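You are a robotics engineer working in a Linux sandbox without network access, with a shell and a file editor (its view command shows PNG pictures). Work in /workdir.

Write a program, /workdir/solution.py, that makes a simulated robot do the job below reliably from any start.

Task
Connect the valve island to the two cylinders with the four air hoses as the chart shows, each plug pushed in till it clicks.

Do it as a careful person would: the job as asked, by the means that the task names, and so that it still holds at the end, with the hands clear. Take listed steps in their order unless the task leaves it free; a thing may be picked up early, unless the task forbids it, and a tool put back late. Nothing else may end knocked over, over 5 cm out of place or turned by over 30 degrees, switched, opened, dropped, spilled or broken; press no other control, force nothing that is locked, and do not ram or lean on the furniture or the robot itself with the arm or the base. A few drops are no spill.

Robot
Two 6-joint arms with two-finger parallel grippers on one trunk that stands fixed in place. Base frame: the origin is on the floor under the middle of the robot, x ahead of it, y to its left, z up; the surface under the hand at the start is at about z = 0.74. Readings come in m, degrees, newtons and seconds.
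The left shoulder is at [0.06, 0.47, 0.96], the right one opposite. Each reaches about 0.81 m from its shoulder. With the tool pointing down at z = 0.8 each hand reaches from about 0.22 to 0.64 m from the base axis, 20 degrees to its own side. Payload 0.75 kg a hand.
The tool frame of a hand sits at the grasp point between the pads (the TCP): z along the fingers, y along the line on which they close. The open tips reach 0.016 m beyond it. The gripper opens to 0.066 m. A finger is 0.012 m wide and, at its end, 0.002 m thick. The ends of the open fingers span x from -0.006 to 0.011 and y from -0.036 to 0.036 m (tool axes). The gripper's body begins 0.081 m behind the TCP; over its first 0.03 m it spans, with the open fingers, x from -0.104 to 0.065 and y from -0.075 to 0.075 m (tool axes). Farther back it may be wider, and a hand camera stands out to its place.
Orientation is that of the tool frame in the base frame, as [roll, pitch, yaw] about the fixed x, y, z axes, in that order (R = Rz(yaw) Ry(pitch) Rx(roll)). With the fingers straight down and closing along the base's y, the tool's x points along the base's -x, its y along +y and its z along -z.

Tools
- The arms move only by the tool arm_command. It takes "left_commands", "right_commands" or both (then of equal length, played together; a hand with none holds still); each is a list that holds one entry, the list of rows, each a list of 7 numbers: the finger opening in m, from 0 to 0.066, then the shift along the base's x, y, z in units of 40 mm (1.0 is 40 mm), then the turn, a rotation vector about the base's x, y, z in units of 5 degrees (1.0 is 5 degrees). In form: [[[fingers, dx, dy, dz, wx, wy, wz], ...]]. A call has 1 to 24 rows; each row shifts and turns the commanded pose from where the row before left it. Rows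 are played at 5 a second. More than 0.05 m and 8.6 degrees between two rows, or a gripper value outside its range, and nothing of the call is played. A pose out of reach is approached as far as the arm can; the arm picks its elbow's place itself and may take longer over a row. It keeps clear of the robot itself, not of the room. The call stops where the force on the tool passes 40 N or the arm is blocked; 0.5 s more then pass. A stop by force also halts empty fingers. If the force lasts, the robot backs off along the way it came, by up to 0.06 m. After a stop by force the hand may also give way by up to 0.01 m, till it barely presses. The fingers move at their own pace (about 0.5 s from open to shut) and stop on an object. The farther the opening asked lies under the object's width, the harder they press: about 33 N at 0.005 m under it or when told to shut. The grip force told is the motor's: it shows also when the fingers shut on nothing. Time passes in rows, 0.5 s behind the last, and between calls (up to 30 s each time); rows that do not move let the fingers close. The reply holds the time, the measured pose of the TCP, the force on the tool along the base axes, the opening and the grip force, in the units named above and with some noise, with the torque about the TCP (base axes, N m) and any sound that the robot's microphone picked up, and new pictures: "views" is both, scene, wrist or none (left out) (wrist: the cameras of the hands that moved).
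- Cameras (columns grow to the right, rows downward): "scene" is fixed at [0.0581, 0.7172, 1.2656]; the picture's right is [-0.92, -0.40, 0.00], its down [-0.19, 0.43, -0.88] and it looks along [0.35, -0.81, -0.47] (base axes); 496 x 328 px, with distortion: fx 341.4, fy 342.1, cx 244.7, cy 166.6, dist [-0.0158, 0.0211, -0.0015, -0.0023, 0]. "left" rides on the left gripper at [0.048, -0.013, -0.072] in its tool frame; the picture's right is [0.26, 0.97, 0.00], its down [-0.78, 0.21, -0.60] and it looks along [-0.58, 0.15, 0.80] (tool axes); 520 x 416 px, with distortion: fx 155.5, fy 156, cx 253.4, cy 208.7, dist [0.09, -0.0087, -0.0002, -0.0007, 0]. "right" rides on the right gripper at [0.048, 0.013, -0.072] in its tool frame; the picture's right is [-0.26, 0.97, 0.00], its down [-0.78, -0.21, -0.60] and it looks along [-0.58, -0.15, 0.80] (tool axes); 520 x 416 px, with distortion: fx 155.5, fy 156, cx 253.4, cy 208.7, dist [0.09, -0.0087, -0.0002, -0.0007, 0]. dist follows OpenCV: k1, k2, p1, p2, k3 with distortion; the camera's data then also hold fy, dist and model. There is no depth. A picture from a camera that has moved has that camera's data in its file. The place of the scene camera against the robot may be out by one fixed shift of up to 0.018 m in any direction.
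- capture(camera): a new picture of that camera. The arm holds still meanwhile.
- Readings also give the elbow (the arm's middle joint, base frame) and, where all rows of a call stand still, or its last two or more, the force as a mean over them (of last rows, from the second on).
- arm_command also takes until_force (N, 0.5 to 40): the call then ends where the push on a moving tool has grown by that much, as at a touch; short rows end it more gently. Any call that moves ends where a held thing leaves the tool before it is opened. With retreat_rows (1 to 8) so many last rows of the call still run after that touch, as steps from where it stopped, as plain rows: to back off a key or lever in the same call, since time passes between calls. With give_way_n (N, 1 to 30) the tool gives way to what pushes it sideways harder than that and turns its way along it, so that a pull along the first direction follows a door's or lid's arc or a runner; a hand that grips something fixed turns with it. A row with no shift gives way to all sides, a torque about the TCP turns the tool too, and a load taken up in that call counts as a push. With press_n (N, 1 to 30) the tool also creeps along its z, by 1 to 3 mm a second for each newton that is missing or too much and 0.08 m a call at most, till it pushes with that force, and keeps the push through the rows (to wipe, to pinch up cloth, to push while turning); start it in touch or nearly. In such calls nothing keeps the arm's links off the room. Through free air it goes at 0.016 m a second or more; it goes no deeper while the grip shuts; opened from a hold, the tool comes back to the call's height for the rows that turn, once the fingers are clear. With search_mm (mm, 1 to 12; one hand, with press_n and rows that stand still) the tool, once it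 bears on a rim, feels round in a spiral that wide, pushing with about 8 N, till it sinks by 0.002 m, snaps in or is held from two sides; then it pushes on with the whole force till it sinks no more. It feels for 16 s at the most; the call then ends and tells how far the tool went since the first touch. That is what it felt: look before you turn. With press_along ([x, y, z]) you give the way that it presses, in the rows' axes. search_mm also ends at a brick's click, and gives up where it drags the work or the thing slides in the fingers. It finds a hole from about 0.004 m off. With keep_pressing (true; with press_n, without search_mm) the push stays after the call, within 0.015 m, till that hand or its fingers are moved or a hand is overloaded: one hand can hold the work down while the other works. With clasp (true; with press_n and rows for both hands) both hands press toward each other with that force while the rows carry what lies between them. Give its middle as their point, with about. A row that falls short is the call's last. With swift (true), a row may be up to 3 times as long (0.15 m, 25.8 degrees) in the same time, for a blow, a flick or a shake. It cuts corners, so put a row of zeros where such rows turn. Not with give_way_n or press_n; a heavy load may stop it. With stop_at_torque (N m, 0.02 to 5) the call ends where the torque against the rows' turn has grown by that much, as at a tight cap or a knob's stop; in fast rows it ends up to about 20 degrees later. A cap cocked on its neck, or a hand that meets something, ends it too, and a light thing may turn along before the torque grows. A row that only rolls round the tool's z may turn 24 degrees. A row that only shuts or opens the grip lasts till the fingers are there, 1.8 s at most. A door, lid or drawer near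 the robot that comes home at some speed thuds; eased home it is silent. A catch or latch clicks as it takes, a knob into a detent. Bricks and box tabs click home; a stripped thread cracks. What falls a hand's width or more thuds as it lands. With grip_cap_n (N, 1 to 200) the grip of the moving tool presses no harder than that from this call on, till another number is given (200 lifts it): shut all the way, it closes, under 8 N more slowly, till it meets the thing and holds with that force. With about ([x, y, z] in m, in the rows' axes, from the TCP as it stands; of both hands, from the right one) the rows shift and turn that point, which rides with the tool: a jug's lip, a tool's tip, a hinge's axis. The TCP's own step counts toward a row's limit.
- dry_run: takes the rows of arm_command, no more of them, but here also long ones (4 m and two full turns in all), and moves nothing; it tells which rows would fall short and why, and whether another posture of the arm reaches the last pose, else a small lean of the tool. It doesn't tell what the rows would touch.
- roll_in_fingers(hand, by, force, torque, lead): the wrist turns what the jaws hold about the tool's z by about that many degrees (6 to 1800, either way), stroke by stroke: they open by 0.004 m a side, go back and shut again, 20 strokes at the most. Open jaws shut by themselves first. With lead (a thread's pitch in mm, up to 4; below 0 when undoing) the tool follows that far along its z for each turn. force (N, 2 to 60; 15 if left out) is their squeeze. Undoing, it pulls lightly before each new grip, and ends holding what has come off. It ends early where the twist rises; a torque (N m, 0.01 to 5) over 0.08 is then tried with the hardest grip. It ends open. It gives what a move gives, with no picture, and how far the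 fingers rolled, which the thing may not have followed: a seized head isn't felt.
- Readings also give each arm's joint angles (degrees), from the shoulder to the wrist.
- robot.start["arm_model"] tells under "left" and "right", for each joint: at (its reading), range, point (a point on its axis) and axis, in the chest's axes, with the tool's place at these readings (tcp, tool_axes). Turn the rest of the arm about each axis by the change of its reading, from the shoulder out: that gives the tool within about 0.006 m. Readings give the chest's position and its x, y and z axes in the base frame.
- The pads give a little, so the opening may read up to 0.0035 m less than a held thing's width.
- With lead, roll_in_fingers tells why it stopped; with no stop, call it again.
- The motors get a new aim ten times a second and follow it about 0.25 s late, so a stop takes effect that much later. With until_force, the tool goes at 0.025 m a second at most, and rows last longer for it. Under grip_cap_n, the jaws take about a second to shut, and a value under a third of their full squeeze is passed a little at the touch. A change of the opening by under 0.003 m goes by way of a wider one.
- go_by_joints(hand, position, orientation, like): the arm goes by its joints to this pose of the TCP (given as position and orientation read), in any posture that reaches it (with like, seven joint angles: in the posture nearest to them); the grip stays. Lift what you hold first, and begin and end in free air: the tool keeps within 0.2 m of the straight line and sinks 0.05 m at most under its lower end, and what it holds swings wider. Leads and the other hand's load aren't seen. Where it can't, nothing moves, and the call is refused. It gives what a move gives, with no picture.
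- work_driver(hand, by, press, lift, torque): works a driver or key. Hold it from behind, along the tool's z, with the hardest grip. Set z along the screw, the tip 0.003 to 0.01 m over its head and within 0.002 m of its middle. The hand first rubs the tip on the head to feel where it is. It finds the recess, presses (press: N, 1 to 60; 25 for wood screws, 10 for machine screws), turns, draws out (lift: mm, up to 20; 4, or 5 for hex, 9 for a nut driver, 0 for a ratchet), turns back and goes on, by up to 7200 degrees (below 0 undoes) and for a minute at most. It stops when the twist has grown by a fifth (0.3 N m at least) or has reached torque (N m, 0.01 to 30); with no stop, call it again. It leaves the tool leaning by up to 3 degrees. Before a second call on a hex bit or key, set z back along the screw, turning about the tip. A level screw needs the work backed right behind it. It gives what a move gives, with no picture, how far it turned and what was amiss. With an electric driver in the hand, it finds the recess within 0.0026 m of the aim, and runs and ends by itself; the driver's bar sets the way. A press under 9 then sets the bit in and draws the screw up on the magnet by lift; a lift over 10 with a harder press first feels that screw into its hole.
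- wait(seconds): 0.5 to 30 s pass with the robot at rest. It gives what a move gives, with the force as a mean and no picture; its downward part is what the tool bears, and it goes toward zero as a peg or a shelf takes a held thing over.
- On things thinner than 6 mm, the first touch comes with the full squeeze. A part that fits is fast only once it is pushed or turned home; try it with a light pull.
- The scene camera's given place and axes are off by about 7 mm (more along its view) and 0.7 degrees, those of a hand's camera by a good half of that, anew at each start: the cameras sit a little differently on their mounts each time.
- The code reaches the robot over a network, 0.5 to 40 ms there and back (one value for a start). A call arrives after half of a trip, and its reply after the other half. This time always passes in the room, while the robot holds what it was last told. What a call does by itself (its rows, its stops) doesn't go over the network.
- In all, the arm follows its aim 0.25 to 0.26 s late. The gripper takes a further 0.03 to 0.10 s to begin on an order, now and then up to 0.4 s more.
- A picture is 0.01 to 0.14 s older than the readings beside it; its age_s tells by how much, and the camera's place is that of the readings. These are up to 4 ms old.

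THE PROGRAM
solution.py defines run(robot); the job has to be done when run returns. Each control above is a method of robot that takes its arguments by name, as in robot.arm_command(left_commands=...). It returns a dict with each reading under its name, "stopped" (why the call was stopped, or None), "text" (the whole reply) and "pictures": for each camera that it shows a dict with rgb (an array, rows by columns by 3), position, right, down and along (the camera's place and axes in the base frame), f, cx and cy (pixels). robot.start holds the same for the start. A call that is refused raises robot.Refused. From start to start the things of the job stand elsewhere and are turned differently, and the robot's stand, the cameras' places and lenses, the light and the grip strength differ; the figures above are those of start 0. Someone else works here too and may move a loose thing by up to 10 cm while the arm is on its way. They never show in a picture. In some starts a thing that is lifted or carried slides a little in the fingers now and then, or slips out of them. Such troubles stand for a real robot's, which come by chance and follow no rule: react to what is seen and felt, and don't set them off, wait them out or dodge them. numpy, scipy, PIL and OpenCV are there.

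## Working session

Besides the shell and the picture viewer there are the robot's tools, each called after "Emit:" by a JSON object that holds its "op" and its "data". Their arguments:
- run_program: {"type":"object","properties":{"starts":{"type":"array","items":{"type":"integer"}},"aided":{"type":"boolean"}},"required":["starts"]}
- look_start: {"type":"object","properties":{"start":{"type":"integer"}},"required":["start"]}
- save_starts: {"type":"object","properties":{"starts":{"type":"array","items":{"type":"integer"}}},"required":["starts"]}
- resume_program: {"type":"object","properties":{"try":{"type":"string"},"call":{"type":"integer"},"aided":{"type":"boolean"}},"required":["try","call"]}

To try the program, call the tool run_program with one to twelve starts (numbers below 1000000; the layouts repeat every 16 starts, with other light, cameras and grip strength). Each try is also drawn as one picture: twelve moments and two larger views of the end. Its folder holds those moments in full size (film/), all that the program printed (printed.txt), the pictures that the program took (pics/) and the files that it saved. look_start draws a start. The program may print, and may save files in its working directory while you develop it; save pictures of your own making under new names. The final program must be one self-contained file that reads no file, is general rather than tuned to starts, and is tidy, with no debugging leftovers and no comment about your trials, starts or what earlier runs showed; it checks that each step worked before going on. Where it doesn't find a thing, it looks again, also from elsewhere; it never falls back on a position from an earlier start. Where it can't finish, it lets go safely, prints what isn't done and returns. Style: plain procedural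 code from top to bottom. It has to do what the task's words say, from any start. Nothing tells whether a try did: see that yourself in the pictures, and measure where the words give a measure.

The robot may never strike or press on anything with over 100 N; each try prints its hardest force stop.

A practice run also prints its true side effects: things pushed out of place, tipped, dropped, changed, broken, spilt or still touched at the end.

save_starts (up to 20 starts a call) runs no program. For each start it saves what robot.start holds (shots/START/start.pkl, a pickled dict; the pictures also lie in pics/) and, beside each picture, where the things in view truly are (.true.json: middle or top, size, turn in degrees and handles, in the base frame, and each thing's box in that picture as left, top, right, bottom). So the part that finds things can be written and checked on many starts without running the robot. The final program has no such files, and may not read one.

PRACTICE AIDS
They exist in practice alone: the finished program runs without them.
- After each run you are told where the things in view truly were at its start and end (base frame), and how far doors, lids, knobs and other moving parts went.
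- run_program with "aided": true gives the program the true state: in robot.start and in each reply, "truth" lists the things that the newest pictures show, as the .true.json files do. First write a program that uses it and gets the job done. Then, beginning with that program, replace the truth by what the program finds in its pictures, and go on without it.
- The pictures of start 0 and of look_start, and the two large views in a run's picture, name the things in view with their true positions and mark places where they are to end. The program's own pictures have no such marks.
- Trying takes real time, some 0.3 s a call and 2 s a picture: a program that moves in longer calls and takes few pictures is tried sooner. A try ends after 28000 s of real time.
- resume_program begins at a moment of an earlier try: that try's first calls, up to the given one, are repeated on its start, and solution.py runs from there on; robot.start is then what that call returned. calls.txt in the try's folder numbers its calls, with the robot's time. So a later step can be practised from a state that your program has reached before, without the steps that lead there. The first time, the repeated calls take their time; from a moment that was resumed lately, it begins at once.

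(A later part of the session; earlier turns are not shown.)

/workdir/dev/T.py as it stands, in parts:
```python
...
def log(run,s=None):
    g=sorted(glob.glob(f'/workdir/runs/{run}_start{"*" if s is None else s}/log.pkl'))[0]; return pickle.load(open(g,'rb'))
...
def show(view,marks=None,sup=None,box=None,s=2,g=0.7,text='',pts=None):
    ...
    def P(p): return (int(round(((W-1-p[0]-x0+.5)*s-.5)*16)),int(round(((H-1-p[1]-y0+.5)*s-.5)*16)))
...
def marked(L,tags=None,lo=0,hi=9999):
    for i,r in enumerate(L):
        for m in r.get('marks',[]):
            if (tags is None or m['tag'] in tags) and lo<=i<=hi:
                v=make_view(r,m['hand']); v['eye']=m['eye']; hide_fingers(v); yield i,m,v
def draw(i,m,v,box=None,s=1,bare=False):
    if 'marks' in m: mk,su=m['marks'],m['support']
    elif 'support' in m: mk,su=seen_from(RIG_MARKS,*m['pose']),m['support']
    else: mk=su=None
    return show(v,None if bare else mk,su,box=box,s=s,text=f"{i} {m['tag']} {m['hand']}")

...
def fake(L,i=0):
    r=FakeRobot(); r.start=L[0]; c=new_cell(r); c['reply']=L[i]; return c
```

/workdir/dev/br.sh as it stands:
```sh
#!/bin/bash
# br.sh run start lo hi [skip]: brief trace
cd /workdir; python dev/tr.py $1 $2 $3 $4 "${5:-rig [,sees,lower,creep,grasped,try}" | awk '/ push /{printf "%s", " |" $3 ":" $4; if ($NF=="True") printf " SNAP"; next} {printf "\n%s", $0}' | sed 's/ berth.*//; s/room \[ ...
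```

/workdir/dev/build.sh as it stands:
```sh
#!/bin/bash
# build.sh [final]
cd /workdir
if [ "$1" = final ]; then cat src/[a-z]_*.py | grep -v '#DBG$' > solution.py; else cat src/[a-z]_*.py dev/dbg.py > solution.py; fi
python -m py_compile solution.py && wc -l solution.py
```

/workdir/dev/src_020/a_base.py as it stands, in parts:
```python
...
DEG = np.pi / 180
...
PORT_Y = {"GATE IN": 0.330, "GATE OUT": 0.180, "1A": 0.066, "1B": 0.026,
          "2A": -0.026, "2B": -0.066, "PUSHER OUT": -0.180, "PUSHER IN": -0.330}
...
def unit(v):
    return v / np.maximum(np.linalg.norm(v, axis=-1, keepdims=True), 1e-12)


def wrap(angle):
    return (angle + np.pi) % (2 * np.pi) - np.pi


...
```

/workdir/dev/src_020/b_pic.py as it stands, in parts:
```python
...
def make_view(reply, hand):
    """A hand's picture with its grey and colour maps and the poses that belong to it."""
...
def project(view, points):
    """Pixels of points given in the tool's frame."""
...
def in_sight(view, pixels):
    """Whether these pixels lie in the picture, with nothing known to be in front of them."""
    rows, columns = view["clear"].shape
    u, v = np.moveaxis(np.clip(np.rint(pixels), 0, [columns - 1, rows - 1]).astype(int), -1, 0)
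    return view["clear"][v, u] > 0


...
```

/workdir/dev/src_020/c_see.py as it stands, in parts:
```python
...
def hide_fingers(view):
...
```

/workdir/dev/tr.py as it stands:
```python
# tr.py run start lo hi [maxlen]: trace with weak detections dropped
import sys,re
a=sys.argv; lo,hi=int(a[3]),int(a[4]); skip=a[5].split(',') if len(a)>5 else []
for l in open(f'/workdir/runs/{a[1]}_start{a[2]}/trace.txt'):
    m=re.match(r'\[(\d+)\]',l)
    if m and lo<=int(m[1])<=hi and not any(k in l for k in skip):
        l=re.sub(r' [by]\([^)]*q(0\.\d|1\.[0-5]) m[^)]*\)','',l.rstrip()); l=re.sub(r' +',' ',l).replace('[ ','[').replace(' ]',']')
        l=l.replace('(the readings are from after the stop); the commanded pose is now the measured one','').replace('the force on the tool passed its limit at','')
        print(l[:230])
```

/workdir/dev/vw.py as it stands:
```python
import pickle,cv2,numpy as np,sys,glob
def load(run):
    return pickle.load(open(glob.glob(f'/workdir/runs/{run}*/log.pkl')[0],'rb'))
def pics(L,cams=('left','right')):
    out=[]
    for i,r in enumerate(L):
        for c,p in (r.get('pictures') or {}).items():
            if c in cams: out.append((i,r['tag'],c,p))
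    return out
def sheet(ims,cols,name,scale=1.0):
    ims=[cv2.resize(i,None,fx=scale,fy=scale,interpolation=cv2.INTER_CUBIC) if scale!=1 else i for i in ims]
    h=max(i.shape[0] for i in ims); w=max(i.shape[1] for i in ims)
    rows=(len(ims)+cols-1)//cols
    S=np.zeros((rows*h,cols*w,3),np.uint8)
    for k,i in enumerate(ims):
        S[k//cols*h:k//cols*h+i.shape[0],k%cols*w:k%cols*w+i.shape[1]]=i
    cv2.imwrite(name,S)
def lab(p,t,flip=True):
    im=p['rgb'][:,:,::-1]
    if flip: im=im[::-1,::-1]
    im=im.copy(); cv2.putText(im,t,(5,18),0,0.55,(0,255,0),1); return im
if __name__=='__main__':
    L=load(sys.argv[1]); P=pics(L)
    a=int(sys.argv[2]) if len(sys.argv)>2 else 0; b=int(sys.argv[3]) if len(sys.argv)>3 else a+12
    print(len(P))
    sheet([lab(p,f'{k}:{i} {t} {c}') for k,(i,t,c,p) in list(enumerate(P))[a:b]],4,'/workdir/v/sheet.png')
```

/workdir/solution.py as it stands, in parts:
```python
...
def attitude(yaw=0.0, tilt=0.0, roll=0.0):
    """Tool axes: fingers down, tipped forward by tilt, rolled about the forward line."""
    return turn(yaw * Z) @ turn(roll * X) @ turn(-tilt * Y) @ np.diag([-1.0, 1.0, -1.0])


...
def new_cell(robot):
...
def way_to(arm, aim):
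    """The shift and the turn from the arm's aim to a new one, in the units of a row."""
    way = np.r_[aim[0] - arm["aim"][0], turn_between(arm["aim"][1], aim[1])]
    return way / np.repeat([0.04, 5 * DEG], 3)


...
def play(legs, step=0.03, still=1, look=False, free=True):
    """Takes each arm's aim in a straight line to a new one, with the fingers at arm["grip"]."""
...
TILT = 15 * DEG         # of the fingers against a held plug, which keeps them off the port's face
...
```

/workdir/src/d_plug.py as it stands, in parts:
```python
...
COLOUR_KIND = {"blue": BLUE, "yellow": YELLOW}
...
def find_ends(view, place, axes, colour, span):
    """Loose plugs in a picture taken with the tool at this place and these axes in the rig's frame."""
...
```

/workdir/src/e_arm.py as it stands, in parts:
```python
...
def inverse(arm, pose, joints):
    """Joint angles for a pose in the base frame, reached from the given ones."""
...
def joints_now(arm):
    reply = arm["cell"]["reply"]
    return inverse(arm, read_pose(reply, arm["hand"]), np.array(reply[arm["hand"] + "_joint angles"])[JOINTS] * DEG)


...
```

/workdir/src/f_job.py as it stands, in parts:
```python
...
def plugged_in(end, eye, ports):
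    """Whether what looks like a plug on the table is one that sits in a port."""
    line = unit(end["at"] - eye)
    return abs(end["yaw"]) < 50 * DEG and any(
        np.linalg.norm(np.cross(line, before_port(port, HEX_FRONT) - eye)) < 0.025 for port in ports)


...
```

```bash
cd /workdir; dev/br.sh 023 8 0 999 "rig [,sees,lower,creep,grasped,try,seen [,push"; dev/br.sh 023 15 0 999 "rig [,sees,lower,creep,grasped,try,seen [,push"
```

```text
[3] right take yellow [-207.4 -322.8 7.9] -86.3 
[10] down [1.4 1.4 2.3] F[-1 -1 16] seen z 11.5 lean 0
[13] FAILED the plug slipped out of the fingers
[14] stopped: stopped in row 1 (right hand): the held thing left the tool; the commanded pose is now the measured one
[23] right take yellow [-207.2 -324.6 8.1] -85.1 
[30] down [1. 1. 3.] F[-4 -4 17] seen z 10.9 lean 0
[38] drawn 0.41 y(-227 165 7.8 y97 q2.4 m0.7) 
[49] left take yellow [-231.1 170.6 7.6] 94.3 
[56] down [0.2 0.2 2.3] F[-4 7 13] seen z 0.6 lean 16
[61] left held [-1.2 0.3 17.1] tilt 16.0 yaw 0.3 roll 30 boot 0.90 metal 0.63 tip 1.50 w 14.3 reach 20.1
[61] FAILED the plug sat badly in the fingers
[86] drawn 0.41 y(-145 165 7.7 y89 q2.5 m0.7) [array([30. , 20.1])]
[87] left take yellow [-147.9 166.5 7.2] 89.3 room [30. 19.4]
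[94] down [-0.3 2.2 2.2] F[-10 11 22] seen z 3.2 lean 0
[99] left held [2.6 0.3 11.] tilt 17.5 yaw 1.1 roll 4 boot 0.90 metal 0.70 tip 1.42 w 16.6 reach 16.1
[113] RESULT 1B
[120] left take blue [-139.9 367.4 7.1] 95.5 
[128] down [1.1 -0.7 1.4] F[0 -2 24] seen z 4.9 lean 0
[133] drawn 0.41 b(-96 -171 7.7 y-79 q2.6 m0.7) 
[147] right take blue [-94.4 -175.3 8.3] -78 
[155] down [1.6 0.9 2.6] F[0 1 12] seen z 9.5 lean 0
[160] right held [0.2 -0.2 10.6] tilt 16.2 yaw -0.4 roll -2 boot 0.85 metal 0.54 tip 1.03 w 16.4 reach 17.1
[178] RESULT 2A
[185] left take yellow [-47.4 324.7 7.4] 88.9 
[192] down [-1.3 1.3 2.3] F[-14 4 20] seen z 4.4 lean -7
[197] drawn 0.41 y(-133 -178 7.6 y-97 q2.6 m0.8) 
[212] right take yellow [-122.1 -180.4 7.8] -95.5 
[219] down [-0.5 -2.2 2.6] F[-12 -16 18] seen z 9.4 lean 0
[224] right held [3.1 -0.4 10.8] tilt 15.4 yaw -1.0 roll -1 boot 0.93 metal 0.63 tip 1.48 w 16.6 reach 13.7
[242] stopped: stopped in row 2 (right hand):  40 N 
[250] boot [17.9 0.6 8.5] 0.0166
[252] RESULT 2B
[259] right take blue [-45.1 -268. 8.2] -77.2 
[267] down [1. 0.6 3.7] F[-9 -8 16] seen z 10.1 lean 8
[272] drawn 0.32 b(-97 266 7.9 y76 q2.3 m0.6) [array([8.7, 30.])]
[274] drawn 0.35 b(-106 235 7.8 y79 q2.3 m0.6) [array([8.6, 30.])]
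[276] drawn 0.38 b(-114 203 7.7 y79 q2.2 m0.7) [array([9.7, 30.])]
[284] drawn 0.41 b(-127 0 7.8 y88 q1.9 m0.5) [array([8.6, 8.6])]
[292] drawn 0.44 []
[300] drawn 0.47 b(-152 77 7.8 y108 q1.9 m0.3) [array([8.6, 10.7])]
[312] FAILED a plug was no longer where it had been seen
[320] right take blue [-112.1 -469.2 8.3] -83.1 
[328] down [2.1 0.2 1.2] F[-3 0 16] seen z 13.7 lean 0
[339] drawn 0.41 []
[347] drawn 0.44 []
[355] drawn 0.47 b(-180 73 7.8 y107 q1.8 m0.3) [array([8.7, 8.6])]
[366] FAILED a plug was no longer where it had been seen
[372] right take blue [-113. -471.5 8.3] -85.1 
[379] down [1.7 0.1 3.1] F[-5 -2 18] seen z 11.7 lean 0
[390] drawn 0.41 b(-187 147 7.8 y85 q1.8 m0.6) [array([8.5, 30.])]
[398] drawn 0.44 []
[406] drawn 0.47 []
[416] FAILED the other end of a blue hose was not found
[424] right take blue [-112.4 -471.2 8.2] -84.6 
[431] down [1.8 -0.2 3.7] F[-3 0 20] seen z 11.2 lean 0
[442] drawn 0.41 b(-192 145 7.6 y88 q1.8 m0.5) [array([10.3, 30.])]
[450] drawn 0.44 []
[458] drawn 0.47 []
[468] FAILED the other end of a blue hose was not found
[475] right take blue [-112.1 -470.7 8.1] -85 
[482] down [1.1 0.2 3.3] F[-8 -1 20] seen z 11.5 lean 0
[493] drawn 0.41 []
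[501] drawn 0.44 []
[509] drawn 0.47 []
[519] FAILED the other end of a blue hose was not found


[5] right take yellow [-127.3 -210. 7.4] -96.7 
[13] down [1. 0.8 2.8] F[-6 -5 17] seen z 8.3 lean 0
[18] drawn 0.41 y(-105 155 7.9 y76 q2.4 m0.7) [array([30. , 26.2])]
[30] left take yellow [-101.2 162.5 8.] 76.5 room [30. 25.4]
[37] down [-0.5 1.8 2.4] F[-10 12 14] seen z 8.0 lean 0
[42] left held [1.9 0.2 10.3] tilt 17.7 yaw 0.9 roll 4 boot 0.92 metal 0.79 tip 1.62 w 16.6 reach 16.7
[57] RESULT 1B
[65] left take yellow [-250.3 363.3 8.] 87.1 
[66] FAILED a plug was no longer where it had been seen
[75] left take blue [-76.8 203.3 8.1] 89.3 
[83] down [-0.3 1.5 1.7] F[-9 9 17] seen z 9.3 lean 0
[89] drawn 0.41 b(-62 -146 7.7 y-83 q2.4 m0.5) 
[102] right take blue [-80.7 -157. 7.9] -80.2 
[110] down [1.6 1.4 2.5] F[-2 2 14] seen z 8.2 lean 0
[115] right held [0.2 -0.3 11.4] tilt 15.6 yaw 0.1 roll -1 boot 0.85 metal 0.56 tip 1.36 w 16.6 reach 16.8
[130] RESULT 2A
[138] left take yellow [-261.7 395.4 8.] 63.3 
[152] down [1.9 -1.8 15.6] F[3 -3 4] seen z 14.8 lean 7
[154] FAILED the fingers missed the plug
[160] left take yellow [-263.5 394. 7.6] 64.3 
[160] FAILED a plug lay out of reach
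[168] FAILED a plug lay out of reach
[175] FAILED a plug lay out of reach
[181] FAILED a plug lay out of reach
[190] left take yellow [-264.5 392.9 7.7] 63.5 
[190] FAILED a plug lay out of reach
```

```bash
cd /workdir; python dev/tr.py 023 15 64 66 x;  python dev/tr.py 023 15 137 154 x; python dev/tr.py 023 9 86 89 x; python dev/tr.py 023 8 228 252 "sees,rig ["; python - <<'EOF'
exec(open('/workdir/dev/T.py').read())
ims=[]
for s,idx in ((15,(65,66,139)),(9,(88,89)),(8,(272,))):
    L=log('023',s)
    for i,m,v in marked(L,['ends']):
        if i in idx: ims.append(draw(i,m,v,None,1))
sheet(ims,3,'/workdir/v/a.png')
EOF
```

```text
[64] left sees b(-91 199 8.1 y89 q2.7 m0.8) y(-40 -5 7.8 y77 q1.6 m0.3)
[65] left sees y(-250 363 8.0 y87 q2.7 m0.8)
[65] left take yellow [-250.3 363.3 8.] 87.1 room [30. 30.] berth -0.15 0.363
[66] left sees y(-245 363 15.4 y86 q1.9 m0.2)
[66] FAILED a plug was no longer where it had been seen
[137] left sees b(-179 445 7.5 y88 q2.5 m0.9) b(-202 203 8.0 y85 q2.5 m0.8) y(-162 7 7.7 y51 q1.6 m0.2) y(-252 396 7.5 y65 q2.3 m0.8)
[138] left sees y(-261 395 8.0 y63 q2.4 m0.7)
[138] left take yellow [-261.7 395.4 8.] 63.3 room [30. 30.] berth -0.15 0.395
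[139] left sees y(-255 394 14.8 y61 q2.1 m0.3)
[141] lower [2.3 -2.1 17.] F[2 -1 4]
[142] lower [2.3 -2.1 16.] F[2 -2 4]
[143] lower [2.2 -2. 15.9] F[3 -4 4]
[144] lower [2.1 -1.9 15.8] F[3 -3 4]
[145] lower [2. -1.9 15.8] F[3 -3 5]
[146] lower [1.9 -1.8 15.7] F[3 -2 4]
[147] lower [1.9 -1.8 15.7] F[3 -3 4]
[148] lower [1.9 -1.8 15.7] F[4 -3 3]
[149] lower [1.9 -1.8 15.6] F[3 -4 3]
[150] lower [1.9 -1.8 15.6] F[3 -3 4]
[151] lower [1.9 -1.8 15.6] F[4 -2 5]
[152] lower [1.9 -1.8 15.6] F[3 -3 4]
[152] down [1.9 -1.8 15.6] F[3 -3 4] seen z 14.8 lean 7
[154] FAILED the fingers missed the plug
[89] right sees b(-100 -70 7.9 y63 q1.7 m0.1) b(-76 -263 8.1 y69 q1.9 m0.3) y(-139 -181 7.6 y-90 q2.6 m0.7)
[89] FAILED a plug was no longer where it had been seen
[228] creep [1.3 2. -0.1]
[229] creep [0.3 0. -0.4]
[229] seen [-7.4 0.4 -0.9] TRUE [458. 50. 0.] yaw 0 pitch 0
[230] creep [-1. -0.1 -0.3]
[231] creep [0.1 0.2 0.2]
[232] creep [0.2 0.1 -0.7]
[233] creep [-0.7 0.5 -0.6]
[234] push 5 [4.3 0.4 -0.5] F[-14 -10 0] 0.0164 False
[235] push 8 [7. 0.2 -0.6] F[-8 0 -1] 0.0164 False
[236] push 12 [8.9 0.8 -0.2] F[-21 -10 -1] 0.0164 False
[237] push 15 [9.7 1. -0.2] F[-23 -11 -1] 0.0164 False
[238] push 18 [10.1 1. -0.2] F[-27 -14 0] 0.0164 False
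[239] push 20 [11.5 1.1 -0.4] F[-25 -10 0] 0.0164 False
[240] push 22 [11.6 1.2 -0.4] F[-25 -9 2] 0.0164 False
[241] push 24 [11.9 1.2 -0.4] F[-32 -17 4] 0.0166 False
[242] stopped: stopped in row 2 (right hand):  40 N 
[242] push 24 [12. -0.6 -0.9] F[0 1 3] 0.0164 False
[247] creep [2.3 4.9 4.2]
[248] creep [-0.6 -0.2 -2.7]
[250] boot [17.9 0.6 8.5] 0.0166
[251] push 12 [22.9 1.5 7.3] F[-31 -21 7] 0.0164 True
[252] RESULT 2B
```

View /workdir/v/a.png

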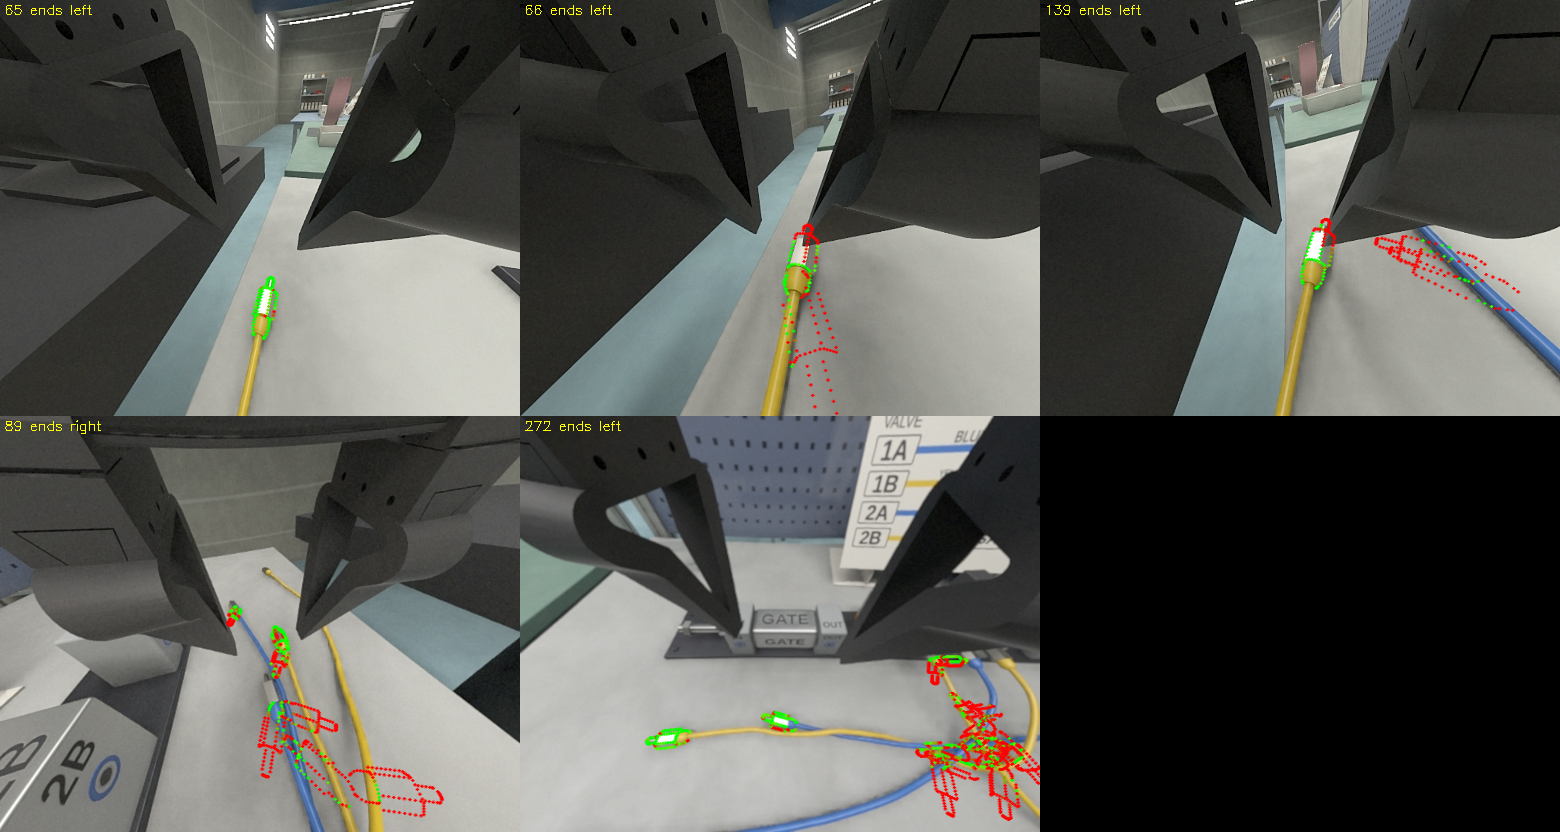

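```bash
cd /workdir; python - <<'EOF'
exec(open('/workdir/dev/T.py').read())
L=log('023',15)
print(L[0]['arm_model']['left']['range'])
for i in (65,66,138,139,140,141,143,152,160):
    r=L[i]; c=fake(L,i); a=c['left']
    print(i,r['left_position'],r['left_orientation'],r['left_joint angles'],'aim',r['aims']['left'][0].round(4),inverse(a,r['aims']['left'],joints_now(a))/DEG,'sag',r['sag']['left']/DEG)
print(L[152]['text'][:900])
EOF
```

```text
[[-175.0, 175.0], [-104.0, 70.0], [0.0, 0.0], [2.0, 178.0], [-175.0, 175.0], [-105.0, 126.0], [-175.0, 175.0]]
65 [0.248, 0.3661, 0.8613] [171.1, 22.8, -102.5] [42.6, 1.1, 0.0, 134.9, -16.3, 64.7, 131.5] aim [0.25 0.37 0.86] [ 41.57   1.81 134.86 -15.49  63.37 130.75] sag [ 0.55 -0.29 -0.25 -1.07 -0.03  0.6 ]
66 [0.2388, 0.37, 0.7913] [160.4, 20.5, -104.4] [38.5, 17.0, 0.0, 134.0, -11.5, 56.1, 126.3] aim [0.24 0.37 0.78] [ 37.45  18.97 132.39 -10.51  55.73 125.02] sag [-1.03  1.43 -0.28  0.86 -1.19 -0.79]
138 [0.2382, 0.4003, 0.8539] [160.6, 15.5, -125.7] [36.4, -1.0, 0.0, 139.8, -16.2, 62.5, 103.6] aim [0.24 0.4  0.85] [ 35.02   0.78 139.18 -15.8   62.2  102.89] sag [ 0.9   0.52 -0.01 -1.33 -0.16  1.65]
139 [0.2326, 0.4012, 0.7933] [160.4, 12.9, -125.6] [35.1, 10.3, 0.0, 142.9, -16.7, 47.9, 105.2] aim [0.23 0.4  0.79] [ 34.13  12.01 142.38 -16.33  47.6  104.52] sag [-1.25  1.04 -0.92  0.49 -0.17 -0.65]
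140 [0.2369, 0.3992, 0.7882] [171.7, 18.2, -127.3] [40.2, 6.6, 0.0, 150.0, -30.1, 37.0, 120.5] aim [0.24 0.4  0.78] [ 39.66   7.76 149.5  -29.79  36.39 120.19] sag [-0.8   1.02 -0.81  0.44 -0.31 -0.62]
141 [0.2371, 0.3977, 0.7852] [172.6, 18.2, -127.0] [40.5, 7.0, 0.0, 150.4, -31.1, 35.5, 122.1] aim [0.24 0.4  0.78] [ 39.8    8.93 149.82 -30.76  35.13 121.55] sag [-0.57  1.91 -0.78  0.3  -0.5  -0.29]
143 [0.237, 0.3978, 0.7841] [172.7, 18.2, -127.2] [40.5, 7.3, 0.0, 150.5, -31.5, 35.1, 122.4] aim [0.23 0.4  0.77] [ 39.69  11.15 150.71 -33.28  32.48 124.46] sag [-0.57  1.91 -0.78  0.3  -0.5  -0.29]
152 [0.2367, 0.398, 0.7838] [172.7, 18.2, -127.3] [40.6, 7.3, 0.0, 150.6, -31.6, 35.1, 122.5] aim [0.22 0.41 0.73] [ 39.11  22.45 153.02 -51.62  22.21 144.33] sag [-0.57  1.91 -0.78  0.3  -0.5  -0.29]
160 [0.2349, 0.3971, 0.8911] [161.9, 14.2, -124.9] [36.3, -8.3, 0.0, 137.7, -13.8, 70.1, 100.7] aim [0.22 0.41 0.84] [ 34.84  -1.79 145.12 -15.48  56.65 103.95] sag [ 0.07 -0.7   6.   -1.32 -6.    1.62]
time_s: 242.7
left_position: [0.2367, 0.398, 0.7838]
left_orientation: [172.7, 18.2, -127.3]
left_contact_force: [3.2, -2.8, 4.2]
left_moment: [0.36, 0.54, 0.18]
left_grip_width: 0.0281
left_gripper_force: 0.1
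left_joint angles: [40.6, 7.3, 0.0, 150.6, -31.6, 35.1, 122.5]
left_elbow: [0.1338, 0.407, 1.2501]
right_position: [0.3349, -0.2693, 0.9658]
right_orientation: [175.5, -0.6, -165.0]
right_contact_force: [2.2, 1.2, -0.5]
right_moment: [0.01, -0.06, 0.01]
right_grip_width: 0.0265
right_gripper_force: 0.0
right_joint angles: [33.5, -1.3, 0.0, 110.0, 4.8, 70.6, 16.8]
right_elbow: [0.104, -0.4411, 1.261]
left joints allow a turn about the tool's z of: [80.0, -40.0]
chest position: [-0.0001, -0.0001, 0.9601]
chest axes: [[1.0, 0.0, 0.0], [0.0, 1.0, 0.0], [0.0, 0.0, 1.0]]
```

```bash
cd /workdir; cat > dev/e11.py <<'EOF'


def run(robot):
    cell = new_cell(robot)
    arm = cell["left"]
    arm["grip"] = 0.028
    out = []
    def dry(pose):
        row = [0.028] + way_to(arm, pose).tolist()
        return robot.dry_run(left_commands=[[row]])
    for y in (0.17, 0.25, 0.33, 0.40, 0.47):
        play([(arm, (np.array([0.30, y, 0.86]), attitude(90 * DEG, 15 * DEG)))])
        for yaw in (90, 60, 115):
            row = []
            for x in (0.28, 0.26, 0.25, 0.24, 0.23, 0.22, 0.21, 0.20, 0.19):
                ok = None
                for lean in range(0, -44, -4):
                    l, w = lean * DEG, yaw * DEG
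                    r = dry((np.array([x, y, 0.755]), attitude(w, TILT + l * max(np.cos(w), 0), -l * np.sin(w))))
                    if "would fall short" not in r:
                        ok = -lean
                        break
                    if yaw == 90 and x == 0.22 and lean in (0, -12):
                        out.append("   y %.2f lean %d: %s" % (y, lean, r[:420]))
                row.append(str(ok))
            out.append("y %.2f yaw %d: %s" % (y, yaw, " ".join(row)))
    open("out.txt", "w").write("\n".join(out))
EOF
dev/build.sh; cat dev/e11.py >> solution.py
```

```text
1250 solution.py
```

Emit:
{"op": "run_program", "data": {"starts": [15], "aided": true}}

```text
start 15: the program ran to its end; ended at 13 s after 140 calls; force stops 0; side effects: none; picture: runs/024_start15/film.png
truly, at the start (base frame, m): blue hose middle [0.4, -0.089, 0.744]; hose plug middle [0.399, 0.201, 0.748], turned 0.0 degrees; hose plug middle [0.402, -0.38, 0.748], turned -180.0 degrees; yellow hose middle [0.368, 0.074, 0.744]; hose plug middle [0.399, 0.362, 0.748], turned -6.0 degrees; hose plug middle [0.337, -0.214, 0.748], turned 174.0 degrees; blue hose middle [0.281, -0.083, 0.744]; hose plug middle [0.282, 0.207, 0.748], turned 0.0 degrees; hose plug middle [0.282, -0.373, 0.748], turned -179.0 degrees; yellow hose middle [0.284, 0.105, 0.746]; hose plug middle [0.238, 0.383, 0.748], turned -1.0 degrees; hose plug middle [0.434, -0.127, 0.748], turned -132.0 degrees; air line chart middle [0.749, -0.097, 0.898], turned -88.0 degrees
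truly, at the end (base frame, m): blue hose middle [0.4, -0.089, 0.744]; hose plug middle [0.399, 0.201, 0.748], turned 0.0 degrees; hose plug middle [0.402, -0.38, 0.748], turned -180.0 degrees; yellow hose middle [0.368, 0.074, 0.744]; hose plug middle [0.399, 0.362, 0.748], turned -6.0 degrees; hose plug middle [0.337, -0.214, 0.748], turned 174.0 degrees; blue hose middle [0.281, -0.083, 0.744]; hose plug middle [0.282, 0.207, 0.748], turned 0.0 degrees; hose plug middle [0.282, -0.373, 0.748], turned -179.0 degrees; yellow hose middle [0.284, 0.105, 0.746]; hose plug middle [0.238, 0.383, 0.748], turned -1.0 degrees; hose plug middle [0.434, -0.127, 0.748], turned -132.0 degrees; air line chart middle [0.749, -0.097, 0.898], turned -88.0 degrees
```

```bash
cd /workdir; cat runs/024_start15/out.txt | cut -c1-330
```

```text
y 0.17 yaw 90: 0 0 0 0 0 0 0 0 0
y 0.17 yaw 60: 0 0 0 0 0 0 0 0 0
y 0.17 yaw 115: 0 0 0 0 0 0 0 0 0
y 0.25 yaw 90: 0 0 0 0 0 0 0 0 0
y 0.25 yaw 60: 0 0 0 0 0 0 0 0 0
y 0.25 yaw 115: 0 0 0 0 0 0 0 0 0
y 0.33 yaw 90: 0 0 0 0 0 0 0 0 0
y 0.33 yaw 60: 0 0 0 0 0 0 0 0 0
y 0.33 yaw 115: 0 0 0 0 0 0 0 0 0
y 0.40 yaw 90: 0 0 0 0 0 0 0 0 0
y 0.40 yaw 60: 0 0 0 0 0 0 0 0 0
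y 0.40 yaw 115: 0 0 0 0 0 0 0 0 0
y 0.47 yaw 90: 0 0 0 0 0 0 0 0 0
y 0.47 yaw 60: 0 0 0 0 0 0 0 0 0
y 0.47 yaw 115: 0 0 0 0 0 0 0 0 0
```

```bash
cd /workdir; sed -i 's/return robot.dry_run(left_commands=\[\[row\]\])/return robot.dry_run(left_commands=[[row]])["text"]/' dev/e11.py; dev/build.sh; cat dev/e11.py >> solution.py
```

```text
1250 solution.py
```

Emit:
{"op": "run_program", "data": {"starts": [15], "aided": true}}

```text
start 15: the program ran to its end; ended at 28 s after 610 calls; force stops 0; side effects: none; picture: runs/025_start15/film.png
truly, at the start (base frame, m): blue hose middle [0.4, -0.089, 0.744]; hose plug middle [0.399, 0.201, 0.748], turned 0.0 degrees; hose plug middle [0.402, -0.38, 0.748], turned -180.0 degrees; yellow hose middle [0.368, 0.074, 0.744]; hose plug middle [0.399, 0.362, 0.748], turned -6.0 degrees; hose plug middle [0.337, -0.214, 0.748], turned 174.0 degrees; blue hose middle [0.281, -0.083, 0.744]; hose plug middle [0.282, 0.207, 0.748], turned 0.0 degrees; hose plug middle [0.282, -0.373, 0.748], turned -179.0 degrees; yellow hose middle [0.284, 0.105, 0.746]; hose plug middle [0.238, 0.383, 0.748], turned -1.0 degrees; hose plug middle [0.434, -0.127, 0.748], turned -132.0 degrees; air line chart middle [0.749, -0.097, 0.898], turned -88.0 degrees
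truly, at the end (base frame, m): blue hose middle [0.4, -0.089, 0.744]; hose plug middle [0.399, 0.201, 0.748], turned 0.0 degrees; hose plug middle [0.402, -0.38, 0.748], turned -180.0 degrees; yellow hose middle [0.368, 0.074, 0.744]; hose plug middle [0.399, 0.362, 0.748], turned -6.0 degrees; hose plug middle [0.337, -0.214, 0.748], turned 174.0 degrees; blue hose middle [0.281, -0.083, 0.744]; hose plug middle [0.282, 0.207, 0.748], turned 0.0 degrees; hose plug middle [0.282, -0.373, 0.748], turned -179.0 degrees; yellow hose middle [0.284, 0.105, 0.746]; hose plug middle [0.238, 0.383, 0.748], turned -1.0 degrees; hose plug middle [0.434, -0.127, 0.748], turned -132.0 degrees; air line chart middle [0.749, -0.097, 0.898], turned -88.0 degrees
```

```bash
cd /workdir; cat runs/025_start15/out.txt | cut -c1-330
```

```text
   y 0.17 lean 0: left hand would fall short: row 1 (row 1: the arm would meet the robot's body; short by 0.012 m and 0.0 degrees; no clear posture reaches the last pose from here; it does with the tool turned by [-11.0, 10.0, 3.0] degrees about the base axes)
y 0.17 yaw 90: 0 0 4 8 8 8 12 28 None
y 0.17 yaw 60: 0 4 8 8 8 16 28 None None
y 0.17 yaw 115: 0 0 0 4 4 8 12 28 None
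   y 0.25 lean 0: left hand would fall short: row 1 (row 1: the arm would meet the robot's body; short by 0.012 m and 0.0 degrees; no clear posture reaches the last pose from here; it does with the tool turned by [-11.0, 10.0, 3.0] degrees about the base axes)
y 0.25 yaw 90: 0 0 4 8 8 8 12 28 None
y 0.25 yaw 60: 0 4 8 8 8 16 28 40 None
y 0.25 yaw 115: 0 0 0 0 4 8 16 28 None
   y 0.33 lean 0: left hand would fall short: row 1 (row 1: the arm would meet the robot's body; short by 0.012 m and 0.0 degrees; no clear posture reaches the last pose from here; it does with the tool turned by [-11.0, 10.0, 3.0] degrees about the base axes)
y 0.33 yaw 90: 0 0 4 8 8 8 12 28 None
y 0.33 yaw 60: 0 4 8 8 8 16 28 None None
y 0.33 yaw 115: 0 0 0 0 4 8 16 28 None
   y 0.40 lean 0: left hand would fall short: row 1 (row 1: the arm would meet the robot's body; short by 0.012 m and 0.0 degrees; no clear posture reaches the last pose from here; it does with the tool turned by [0.0, 14.0, 4.0] degrees about the base axes)
y 0.40 yaw 90: 0 0 4 8 8 12 12 28 None
y 0.40 yaw 60: 0 4 8 8 12 20 28 None None
y 0.40 yaw 115: 0 0 0 4 4 8 12 28 None
   y 0.47 lean 0: left hand would fall short: row 1 (row 1: the arm would meet the robot's body; short by 0.044 m and 0.0 degrees; no clear posture reaches the last pose from here; it does with the tool turned by [-21.0, 21.0, 5.0] degrees about the base axes)
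   y 0.47 lean -12: left hand would fall short: row 1 (row 1: the arm would meet the robot's body; short by 0.023 m and 2.0 degrees; no clear posture reaches the last pose from here; it does with the tool turned by [-10.0, 10.0, 5.0] degrees about the base axes)
y 0.47 yaw 90: 0 0 4 8 12 20 28 32 None
y 0.47 yaw 60: 0 4 8 12 20 24 32 None None
y 0.47 yaw 115: 0 0 0 4 4 16 24 32 None
```

```bash
cd /workdir; cat > dev/t35.py <<'EOF'
# dataset of "ends" views with true plugs in the rig frame
exec(open('/workdir/dev/T.py').read())
import json
OFF={}
def offset(s):
    T=[t for cam in ('scene','left','right') for t in json.load(open(f'/workdir/shots/{s%16}/pics/000_{cam}.true.json'))['things']]
    return T
ORI={0:(0.465,0),2:(0.515,0.05),4:(0.465,0),5:(0.515,0.05),8:(0.465,0.05),9:(0.515,0.05),13:(0.515,-0.05),15:(0.465,0)}
out=[]
for s,(ox,oy) in ORI.items():
    L=log('023',s)
    for i,r in enumerate(L):
        for m in r.get('marks',[]):
            if m['tag']!='ends' or 'truth' not in r: continue
            col=None; P=[]
            for t in r['truth']:
                if t['name'].endswith(' hose'): col=t['name'].split()[0]
                elif t['name']=='hose plug': P.append((col,np.array(t['centre'])-[ox,oy,0.74],t['yaw']+90))
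            h=m['hand']
            rr={k:r[k] for k in (h+'_position',h+'_orientation',h+'_grip_width')}; rr['pictures']={h:r['pictures'][h]}
            out.append(dict(s=s,i=i,hand=h,reply=rr,eye=m['eye'],now=m['now'],true=P))
pickle.dump(out,open('/workdir/dev/ends.pkl','wb')); print(len(out))
EOF
python dev/t35.py; cat > dev/t36.py <<'EOF'
exec(open('/workdir/dev/T.py').read())
from multiprocessing import Pool
import time
C=pickle.load(open('/workdir/dev/ends.pkl','rb'))
def view(c):
    v=make_view(c['reply'],c['hand']); v['eye']=c['eye']; hide_fingers(v); return v
def work(k):
    c=C[k]; v=view(c); place,axes=c['now']; span=0.3 if place[2]>0.15 else 0.18 if place[2]>0.07 else 0.07
    t=time.process_time()
    E=[e for col in COLOUR_KIND for e in find_ends(v,place,axes,col,span)]
    t=time.process_time()-t
    res=[]; used=set()
    for col,p,yaw in c['true']:
        if p[2]>0.025: continue
        h=np.array([np.cos(yaw*DEG),np.sin(yaw*DEG),0]); pts=(p+np.outer([-0.035,0,0.015],h)-place)@axes
        vis=in_sight(v,project(v,pts)).all() and (unit(pts-v['eye'])@axes[2]<-0.6).all() and np.abs(p-place)[:2].max()<span-0.03
        near=[(np.linalg.norm((e['at']-p)[:2]),j) for j,e in enumerate(E) if e['colour']==col and abs(wrap(e['yaw']-yaw*DEG))<0.5]
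        near=[n for n in near if n[0]<0.03]
        if near:
            j=max(near,key=lambda n:E[n[1]]['quality'])[1]; used.add(j); res.append(('T',vis,E[j]['quality'],E[j]['metal'],E[j]['boot'],E[j]['tip'],p,col))
        elif vis: res.append(('M',vis,0,0,0,0,p,col))
    eye=place+axes@v['eye']
    for j,e in enumerate(E):
        if j not in used and e['at'][0]<-0.008 and not plugged_in(e,eye,[n for n in PORT_Y if any(p[2]>0.04 and abs(p[1]-PORT_Y[n])<0.01 for _,p,_ in c['true'])]):
            res.append(('F',True,e['quality'],e['metal'],e['boot'],e['tip'],e['at'],e['colour']))
    return k,span,t,res
if __name__=='__main__':
    ks=[k for k,c in enumerate(C) if not (c['s']==8 and c['i']>370) ]
    with Pool(2) as p: R=p.map(work,ks,4)
    pickle.dump(R,open('/workdir/dev/endsres%s.pkl'%sys.argv[1],'wb'))
EOF
cat > dev/t37.py <<'EOF'
import pickle,sys,numpy as np
np.set_printoptions(precision=2,suppress=True,linewidth=200)
R=pickle.load(open('/workdir/dev/endsres%s.pkl'%sys.argv[1],'rb')); C=pickle.load(open('/workdir/dev/ends.pkl','rb'))
for span in (0.3,0.18,0.07):
    rs=[(k,r) for k,s,t,res in R if s==span for r in res]
    T=np.array([r[2:6] for k,r in rs if r[0]=='T' and r[1]]); F=np.array([r[2:6] for k,r in rs if r[0]=='F']).reshape(-1,4); M=[(k,r) for k,r in rs if r[0]=='M']
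    print(span,'views',sum(s==span for _,s,_,_ in R),'cpu %.1f max %.1f'%(np.mean([t for _,s,t,_ in R if s==span]),max(t for _,s,t,_ in R if s==span)),'true',len(T),'q pct',np.percentile(T[:,0],[1,5,25,50]),'metal',np.percentile(T[:,1],[1,5,25,50]),'missed',len(M),'false',len(F),'q>1.7&m>.2',((F[:,0]>1.7)&(F[:,1]>0.2)).sum(),'q>2.1',(F[:,0]>2.1).sum())
    if len(sys.argv)>2:
        print('  missed',' '.join('%d:%d/%d%s(%d,%d)'%(k,C[k]['s'],C[k]['i'],r[7][0],*(r[6][:2]*1000)) for k,r in M))
        print('  weak',' '.join('%d:%d/%d(q%.1f m%.1f)'%(k,C[k]['s'],C[k]['i'],r[2],r[3]) for k,r in rs if r[0]=='T' and r[1] and (r[2]<2.0 or r[3]<0.25)))
        print('  false',' '.join('%d:%d/%d(%d,%d q%.1f m%.1f)'%(k,C[k]['s'],C[k]['i'],*(r[6][:2]*1000),r[2],r[3]) for k,r in rs if r[0]=='F' and r[2]>1.85 and r[3]>0.2))
EOF
time python dev/t36.py a; python dev/t37.py a 1
```

```text
494
0.3 views 206 cpu 0.4 max 1.0 true 403 q pct [1.77 2.01 2.31 2.46] metal [0.19 0.33 0.54 0.67] missed 56 false 842 q>1.7&m>.2 38 q>2.1 3
  missed 126:4/223b(-169,439) 147:5/62b(-68,213) 155:5/127b(-68,213) 164:5/200b(-180,438) 187:8/20y(-156,-246) 200:8/83y(-169,-413) 224:8/278b(-123,172) 225:8/279b(-123,172) 226:8/280b(-123,172) 227:8/281b(-123,172) 228:8/282b(-123,172) 229:8/283b(-123,170) 230:8/284b(-123,170) 231:8/286b(-130,140) 232:8/287b(-130,139) 233:8/288b(-130,139) 234:8/289b(-130,139) 235:8/290b(-130,139) 238:8/294b(-139,107) 239:8/295b(-139,107) 240:8/296b(-139,107) 241:8/297b(-139,107) 242:8/298b(-139,107) 249:8/333b(-166,155) 250:8/334b(-166,155) 251:8/335b(-166,155) 252:8/336b(-166,155) 254:8/338b(-166,155) 255:8/339b(-166,155) 256:8/341b(-164,138) 257:8/342b(-164,138) 258:8/343b(-164,138) 259:8/344b(-164,138) 262:8/347b(-164,138) 265:8/351b(-165,103) 266:8/352b(-165,103) 360:9/95b(-101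,-102) 362:9/97b(-172,473) 379:9/241b(-160,253) 380:9/242b(-160,252) 381:9/243b(-160,252) 382:9/244b(-160,252) 383:9/245b(-160,252) 384:9/246b(-160,252) 385:9/247b(-160,252) 405:9/471y(-148,409) 461:15/63b(-66,201) 466:15/74b(-182,208) 480:15/165b(-163,456) 481:15/166b(-182,208) 484:15/173b(-182,208) 489:15/186b(-163,456) 489:15/186b(-182,208) 490:15/187b(-163,456) 490:15/187b(-182,208) 490:15/187y(-238,400)
  weak 33:0/363(q2.0 m0.2) 41:2/3(q1.8 m0.6) 41:2/3(q1.8 m0.6) 114:4/105(q1.8 m0.4) 154:5/126(q2.1 m0.2) 192:8/35(q2.0 m0.2) 199:8/82(q2.0 m0.4) 200:8/83(q1.8 m0.1) 200:8/83(q1.9 m0.5) 202:8/85(q2.1 m0.2) 230:8/284(q1.9 m0.2) 237:8/292(q2.0 m0.5) 239:8/295(q2.0 m0.4) 244:8/300(q1.9 m0.4) 261:8/346(q2.0 m0.3) 263:8/349(q1.8 m0.4) 269:8/355(q1.4 m0.2) 349:9/16(q2.1 m0.2) 375:9/225(q1.9 m0.6) 418:13/103(q1.7 m0.0) 454:15/3(q2.0 m0.1) 454:15/3(q1.8 m0.2)
  false 225:8/279(-127,0 q1.9 m0.5) 232:8/287(-142,14 q2.1 m0.5) 239:8/295(-152,77 q1.9 m0.3) 239:8/295(-142,9 q2.0 m0.4) 355:9/75(-99,38 q2.0 m0.6) 355:9/75(-102,90 q2.0 m0.6) 356:9/77(-108,31 q2.0 m0.5) 357:9/79(-116,14 q2.0 m0.4) 372:9/181(-137,36 q2.2 m0.4) 372:9/181(-29,2 q2.0 m0.2) 383:9/245(-182,143 q1.9 m0.3) 481:15/166(-68,-45 q1.9 m0.3) 489:15/186(-202,454 q2.5 m0.6) 490:15/187(-202,449 q2.8 m0.8) 490:15/187(-227,183 q1.9 m0.6)
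0.18 views 112 cpu 0.1 max 0.4 true 151 q pct [1.94 2.14 2.41 2.53] metal [0.25 0.38 0.53 0.69] missed 4 false 97 q>1.7&m>.2 9 q>2.1 0
  missed 106:4/31y(-184,265) 245:8/312b(-138,108) 270:8/366b(-165,104) 358:9/89b(-101,-102)
  weak 353:9/63(q1.9 m0.5) 370:9/170(q1.7 m0.6) 445:13/387(q2.0 m0.2) 471:15/101(q2.1 m0.2)
  false 115:4/118(-97,-264 q1.9 m0.2) 118:4/151(-171,416 q1.9 m0.3) 127:4/238(-99,387 q1.9 m0.3) 142:5/3(-175,-266 q1.9 m0.2) 358:9/89(-76,-263 q1.9 m0.3)
0.07 views 101 cpu 0.3 max 1.0 true 97 q pct [1.95 2.15 2.42 2.52] metal [0.3  0.37 0.52 0.63] missed 0 false 68 q>1.7&m>.2 1 q>2.1 0
  missed 
  weak 101:2/562(q2.0 m0.5) 104:4/4(q2.0 m0.3) 473:15/103(q1.8 m0.3)
  false 113:4/93(-133,225 q1.9 m0.2)
real	1m8.845s
user	2m13.650s
sys	0m1.351s
```

```bash
cd /workdir; cat > dev/t38.py <<'EOF'
__name__='x'
exec(open('/workdir/dev/t36.py').read())
R={k:res for k,_,_,res in pickle.load(open('/workdir/dev/endsres%s.pkl'%sys.argv[1],'rb'))}
ims=[]
for k in map(int,sys.argv[2].split(',')):
    c=C[k]; v=view(c); place,axes=c['now']
    for r in R[k]:
        if r[0]==sys.argv[3] and (r[0]=='M' or r[2]>1.85):
            px=project(v,(r[6]-place)@axes); x,y=int(519-px[0]),int(415-px[1]); x=np.clip(x,45,475); y=np.clip(y,35,381)
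            ims.append(show(v,box=(x-45,y-35,x+45,y+35),s=4,text='%d %d/%d'%(k,c['s'],c['i']),pts=[px]))
sheet(ims,4,'/workdir/v/a.png')
EOF
python dev/t38.py a 358,379,382,224,360,147,461,187,200,126,405,466 M; dev/br.sh 023 9 225 290 "rig [,sees,lower,creep,grasped,try,seen [,push"
```

```text
[227] right take blue [-104.7 -101.1 8.1] -76.3 
[236] down [0.5 -0.6 1.3] F[-9 -11 11] seen z 10.6 lean 0
[247] drawn 0.32 b(-182 143 7.8 y85 q1.9 m0.3) [array([30. , 8.5])]
[250] drawn 0.35 b(-213 214 7.8 y98 q2.2 m0.4) [array([30. , 27.1])]
[262] left take blue [-207.7 224. 8.3] 101 room [30. 25.4]
[269] down [0.4 0.6 3.1] F[-1 0 17] seen z 12.6 lean 0
[274] left held [1.8 0.6 11.2] tilt 19.1 yaw 0.5 roll 1 boot 0.81 metal 0.63 tip 1.50 w 16.7 reach 18.3
[289] RESULT 1A
```

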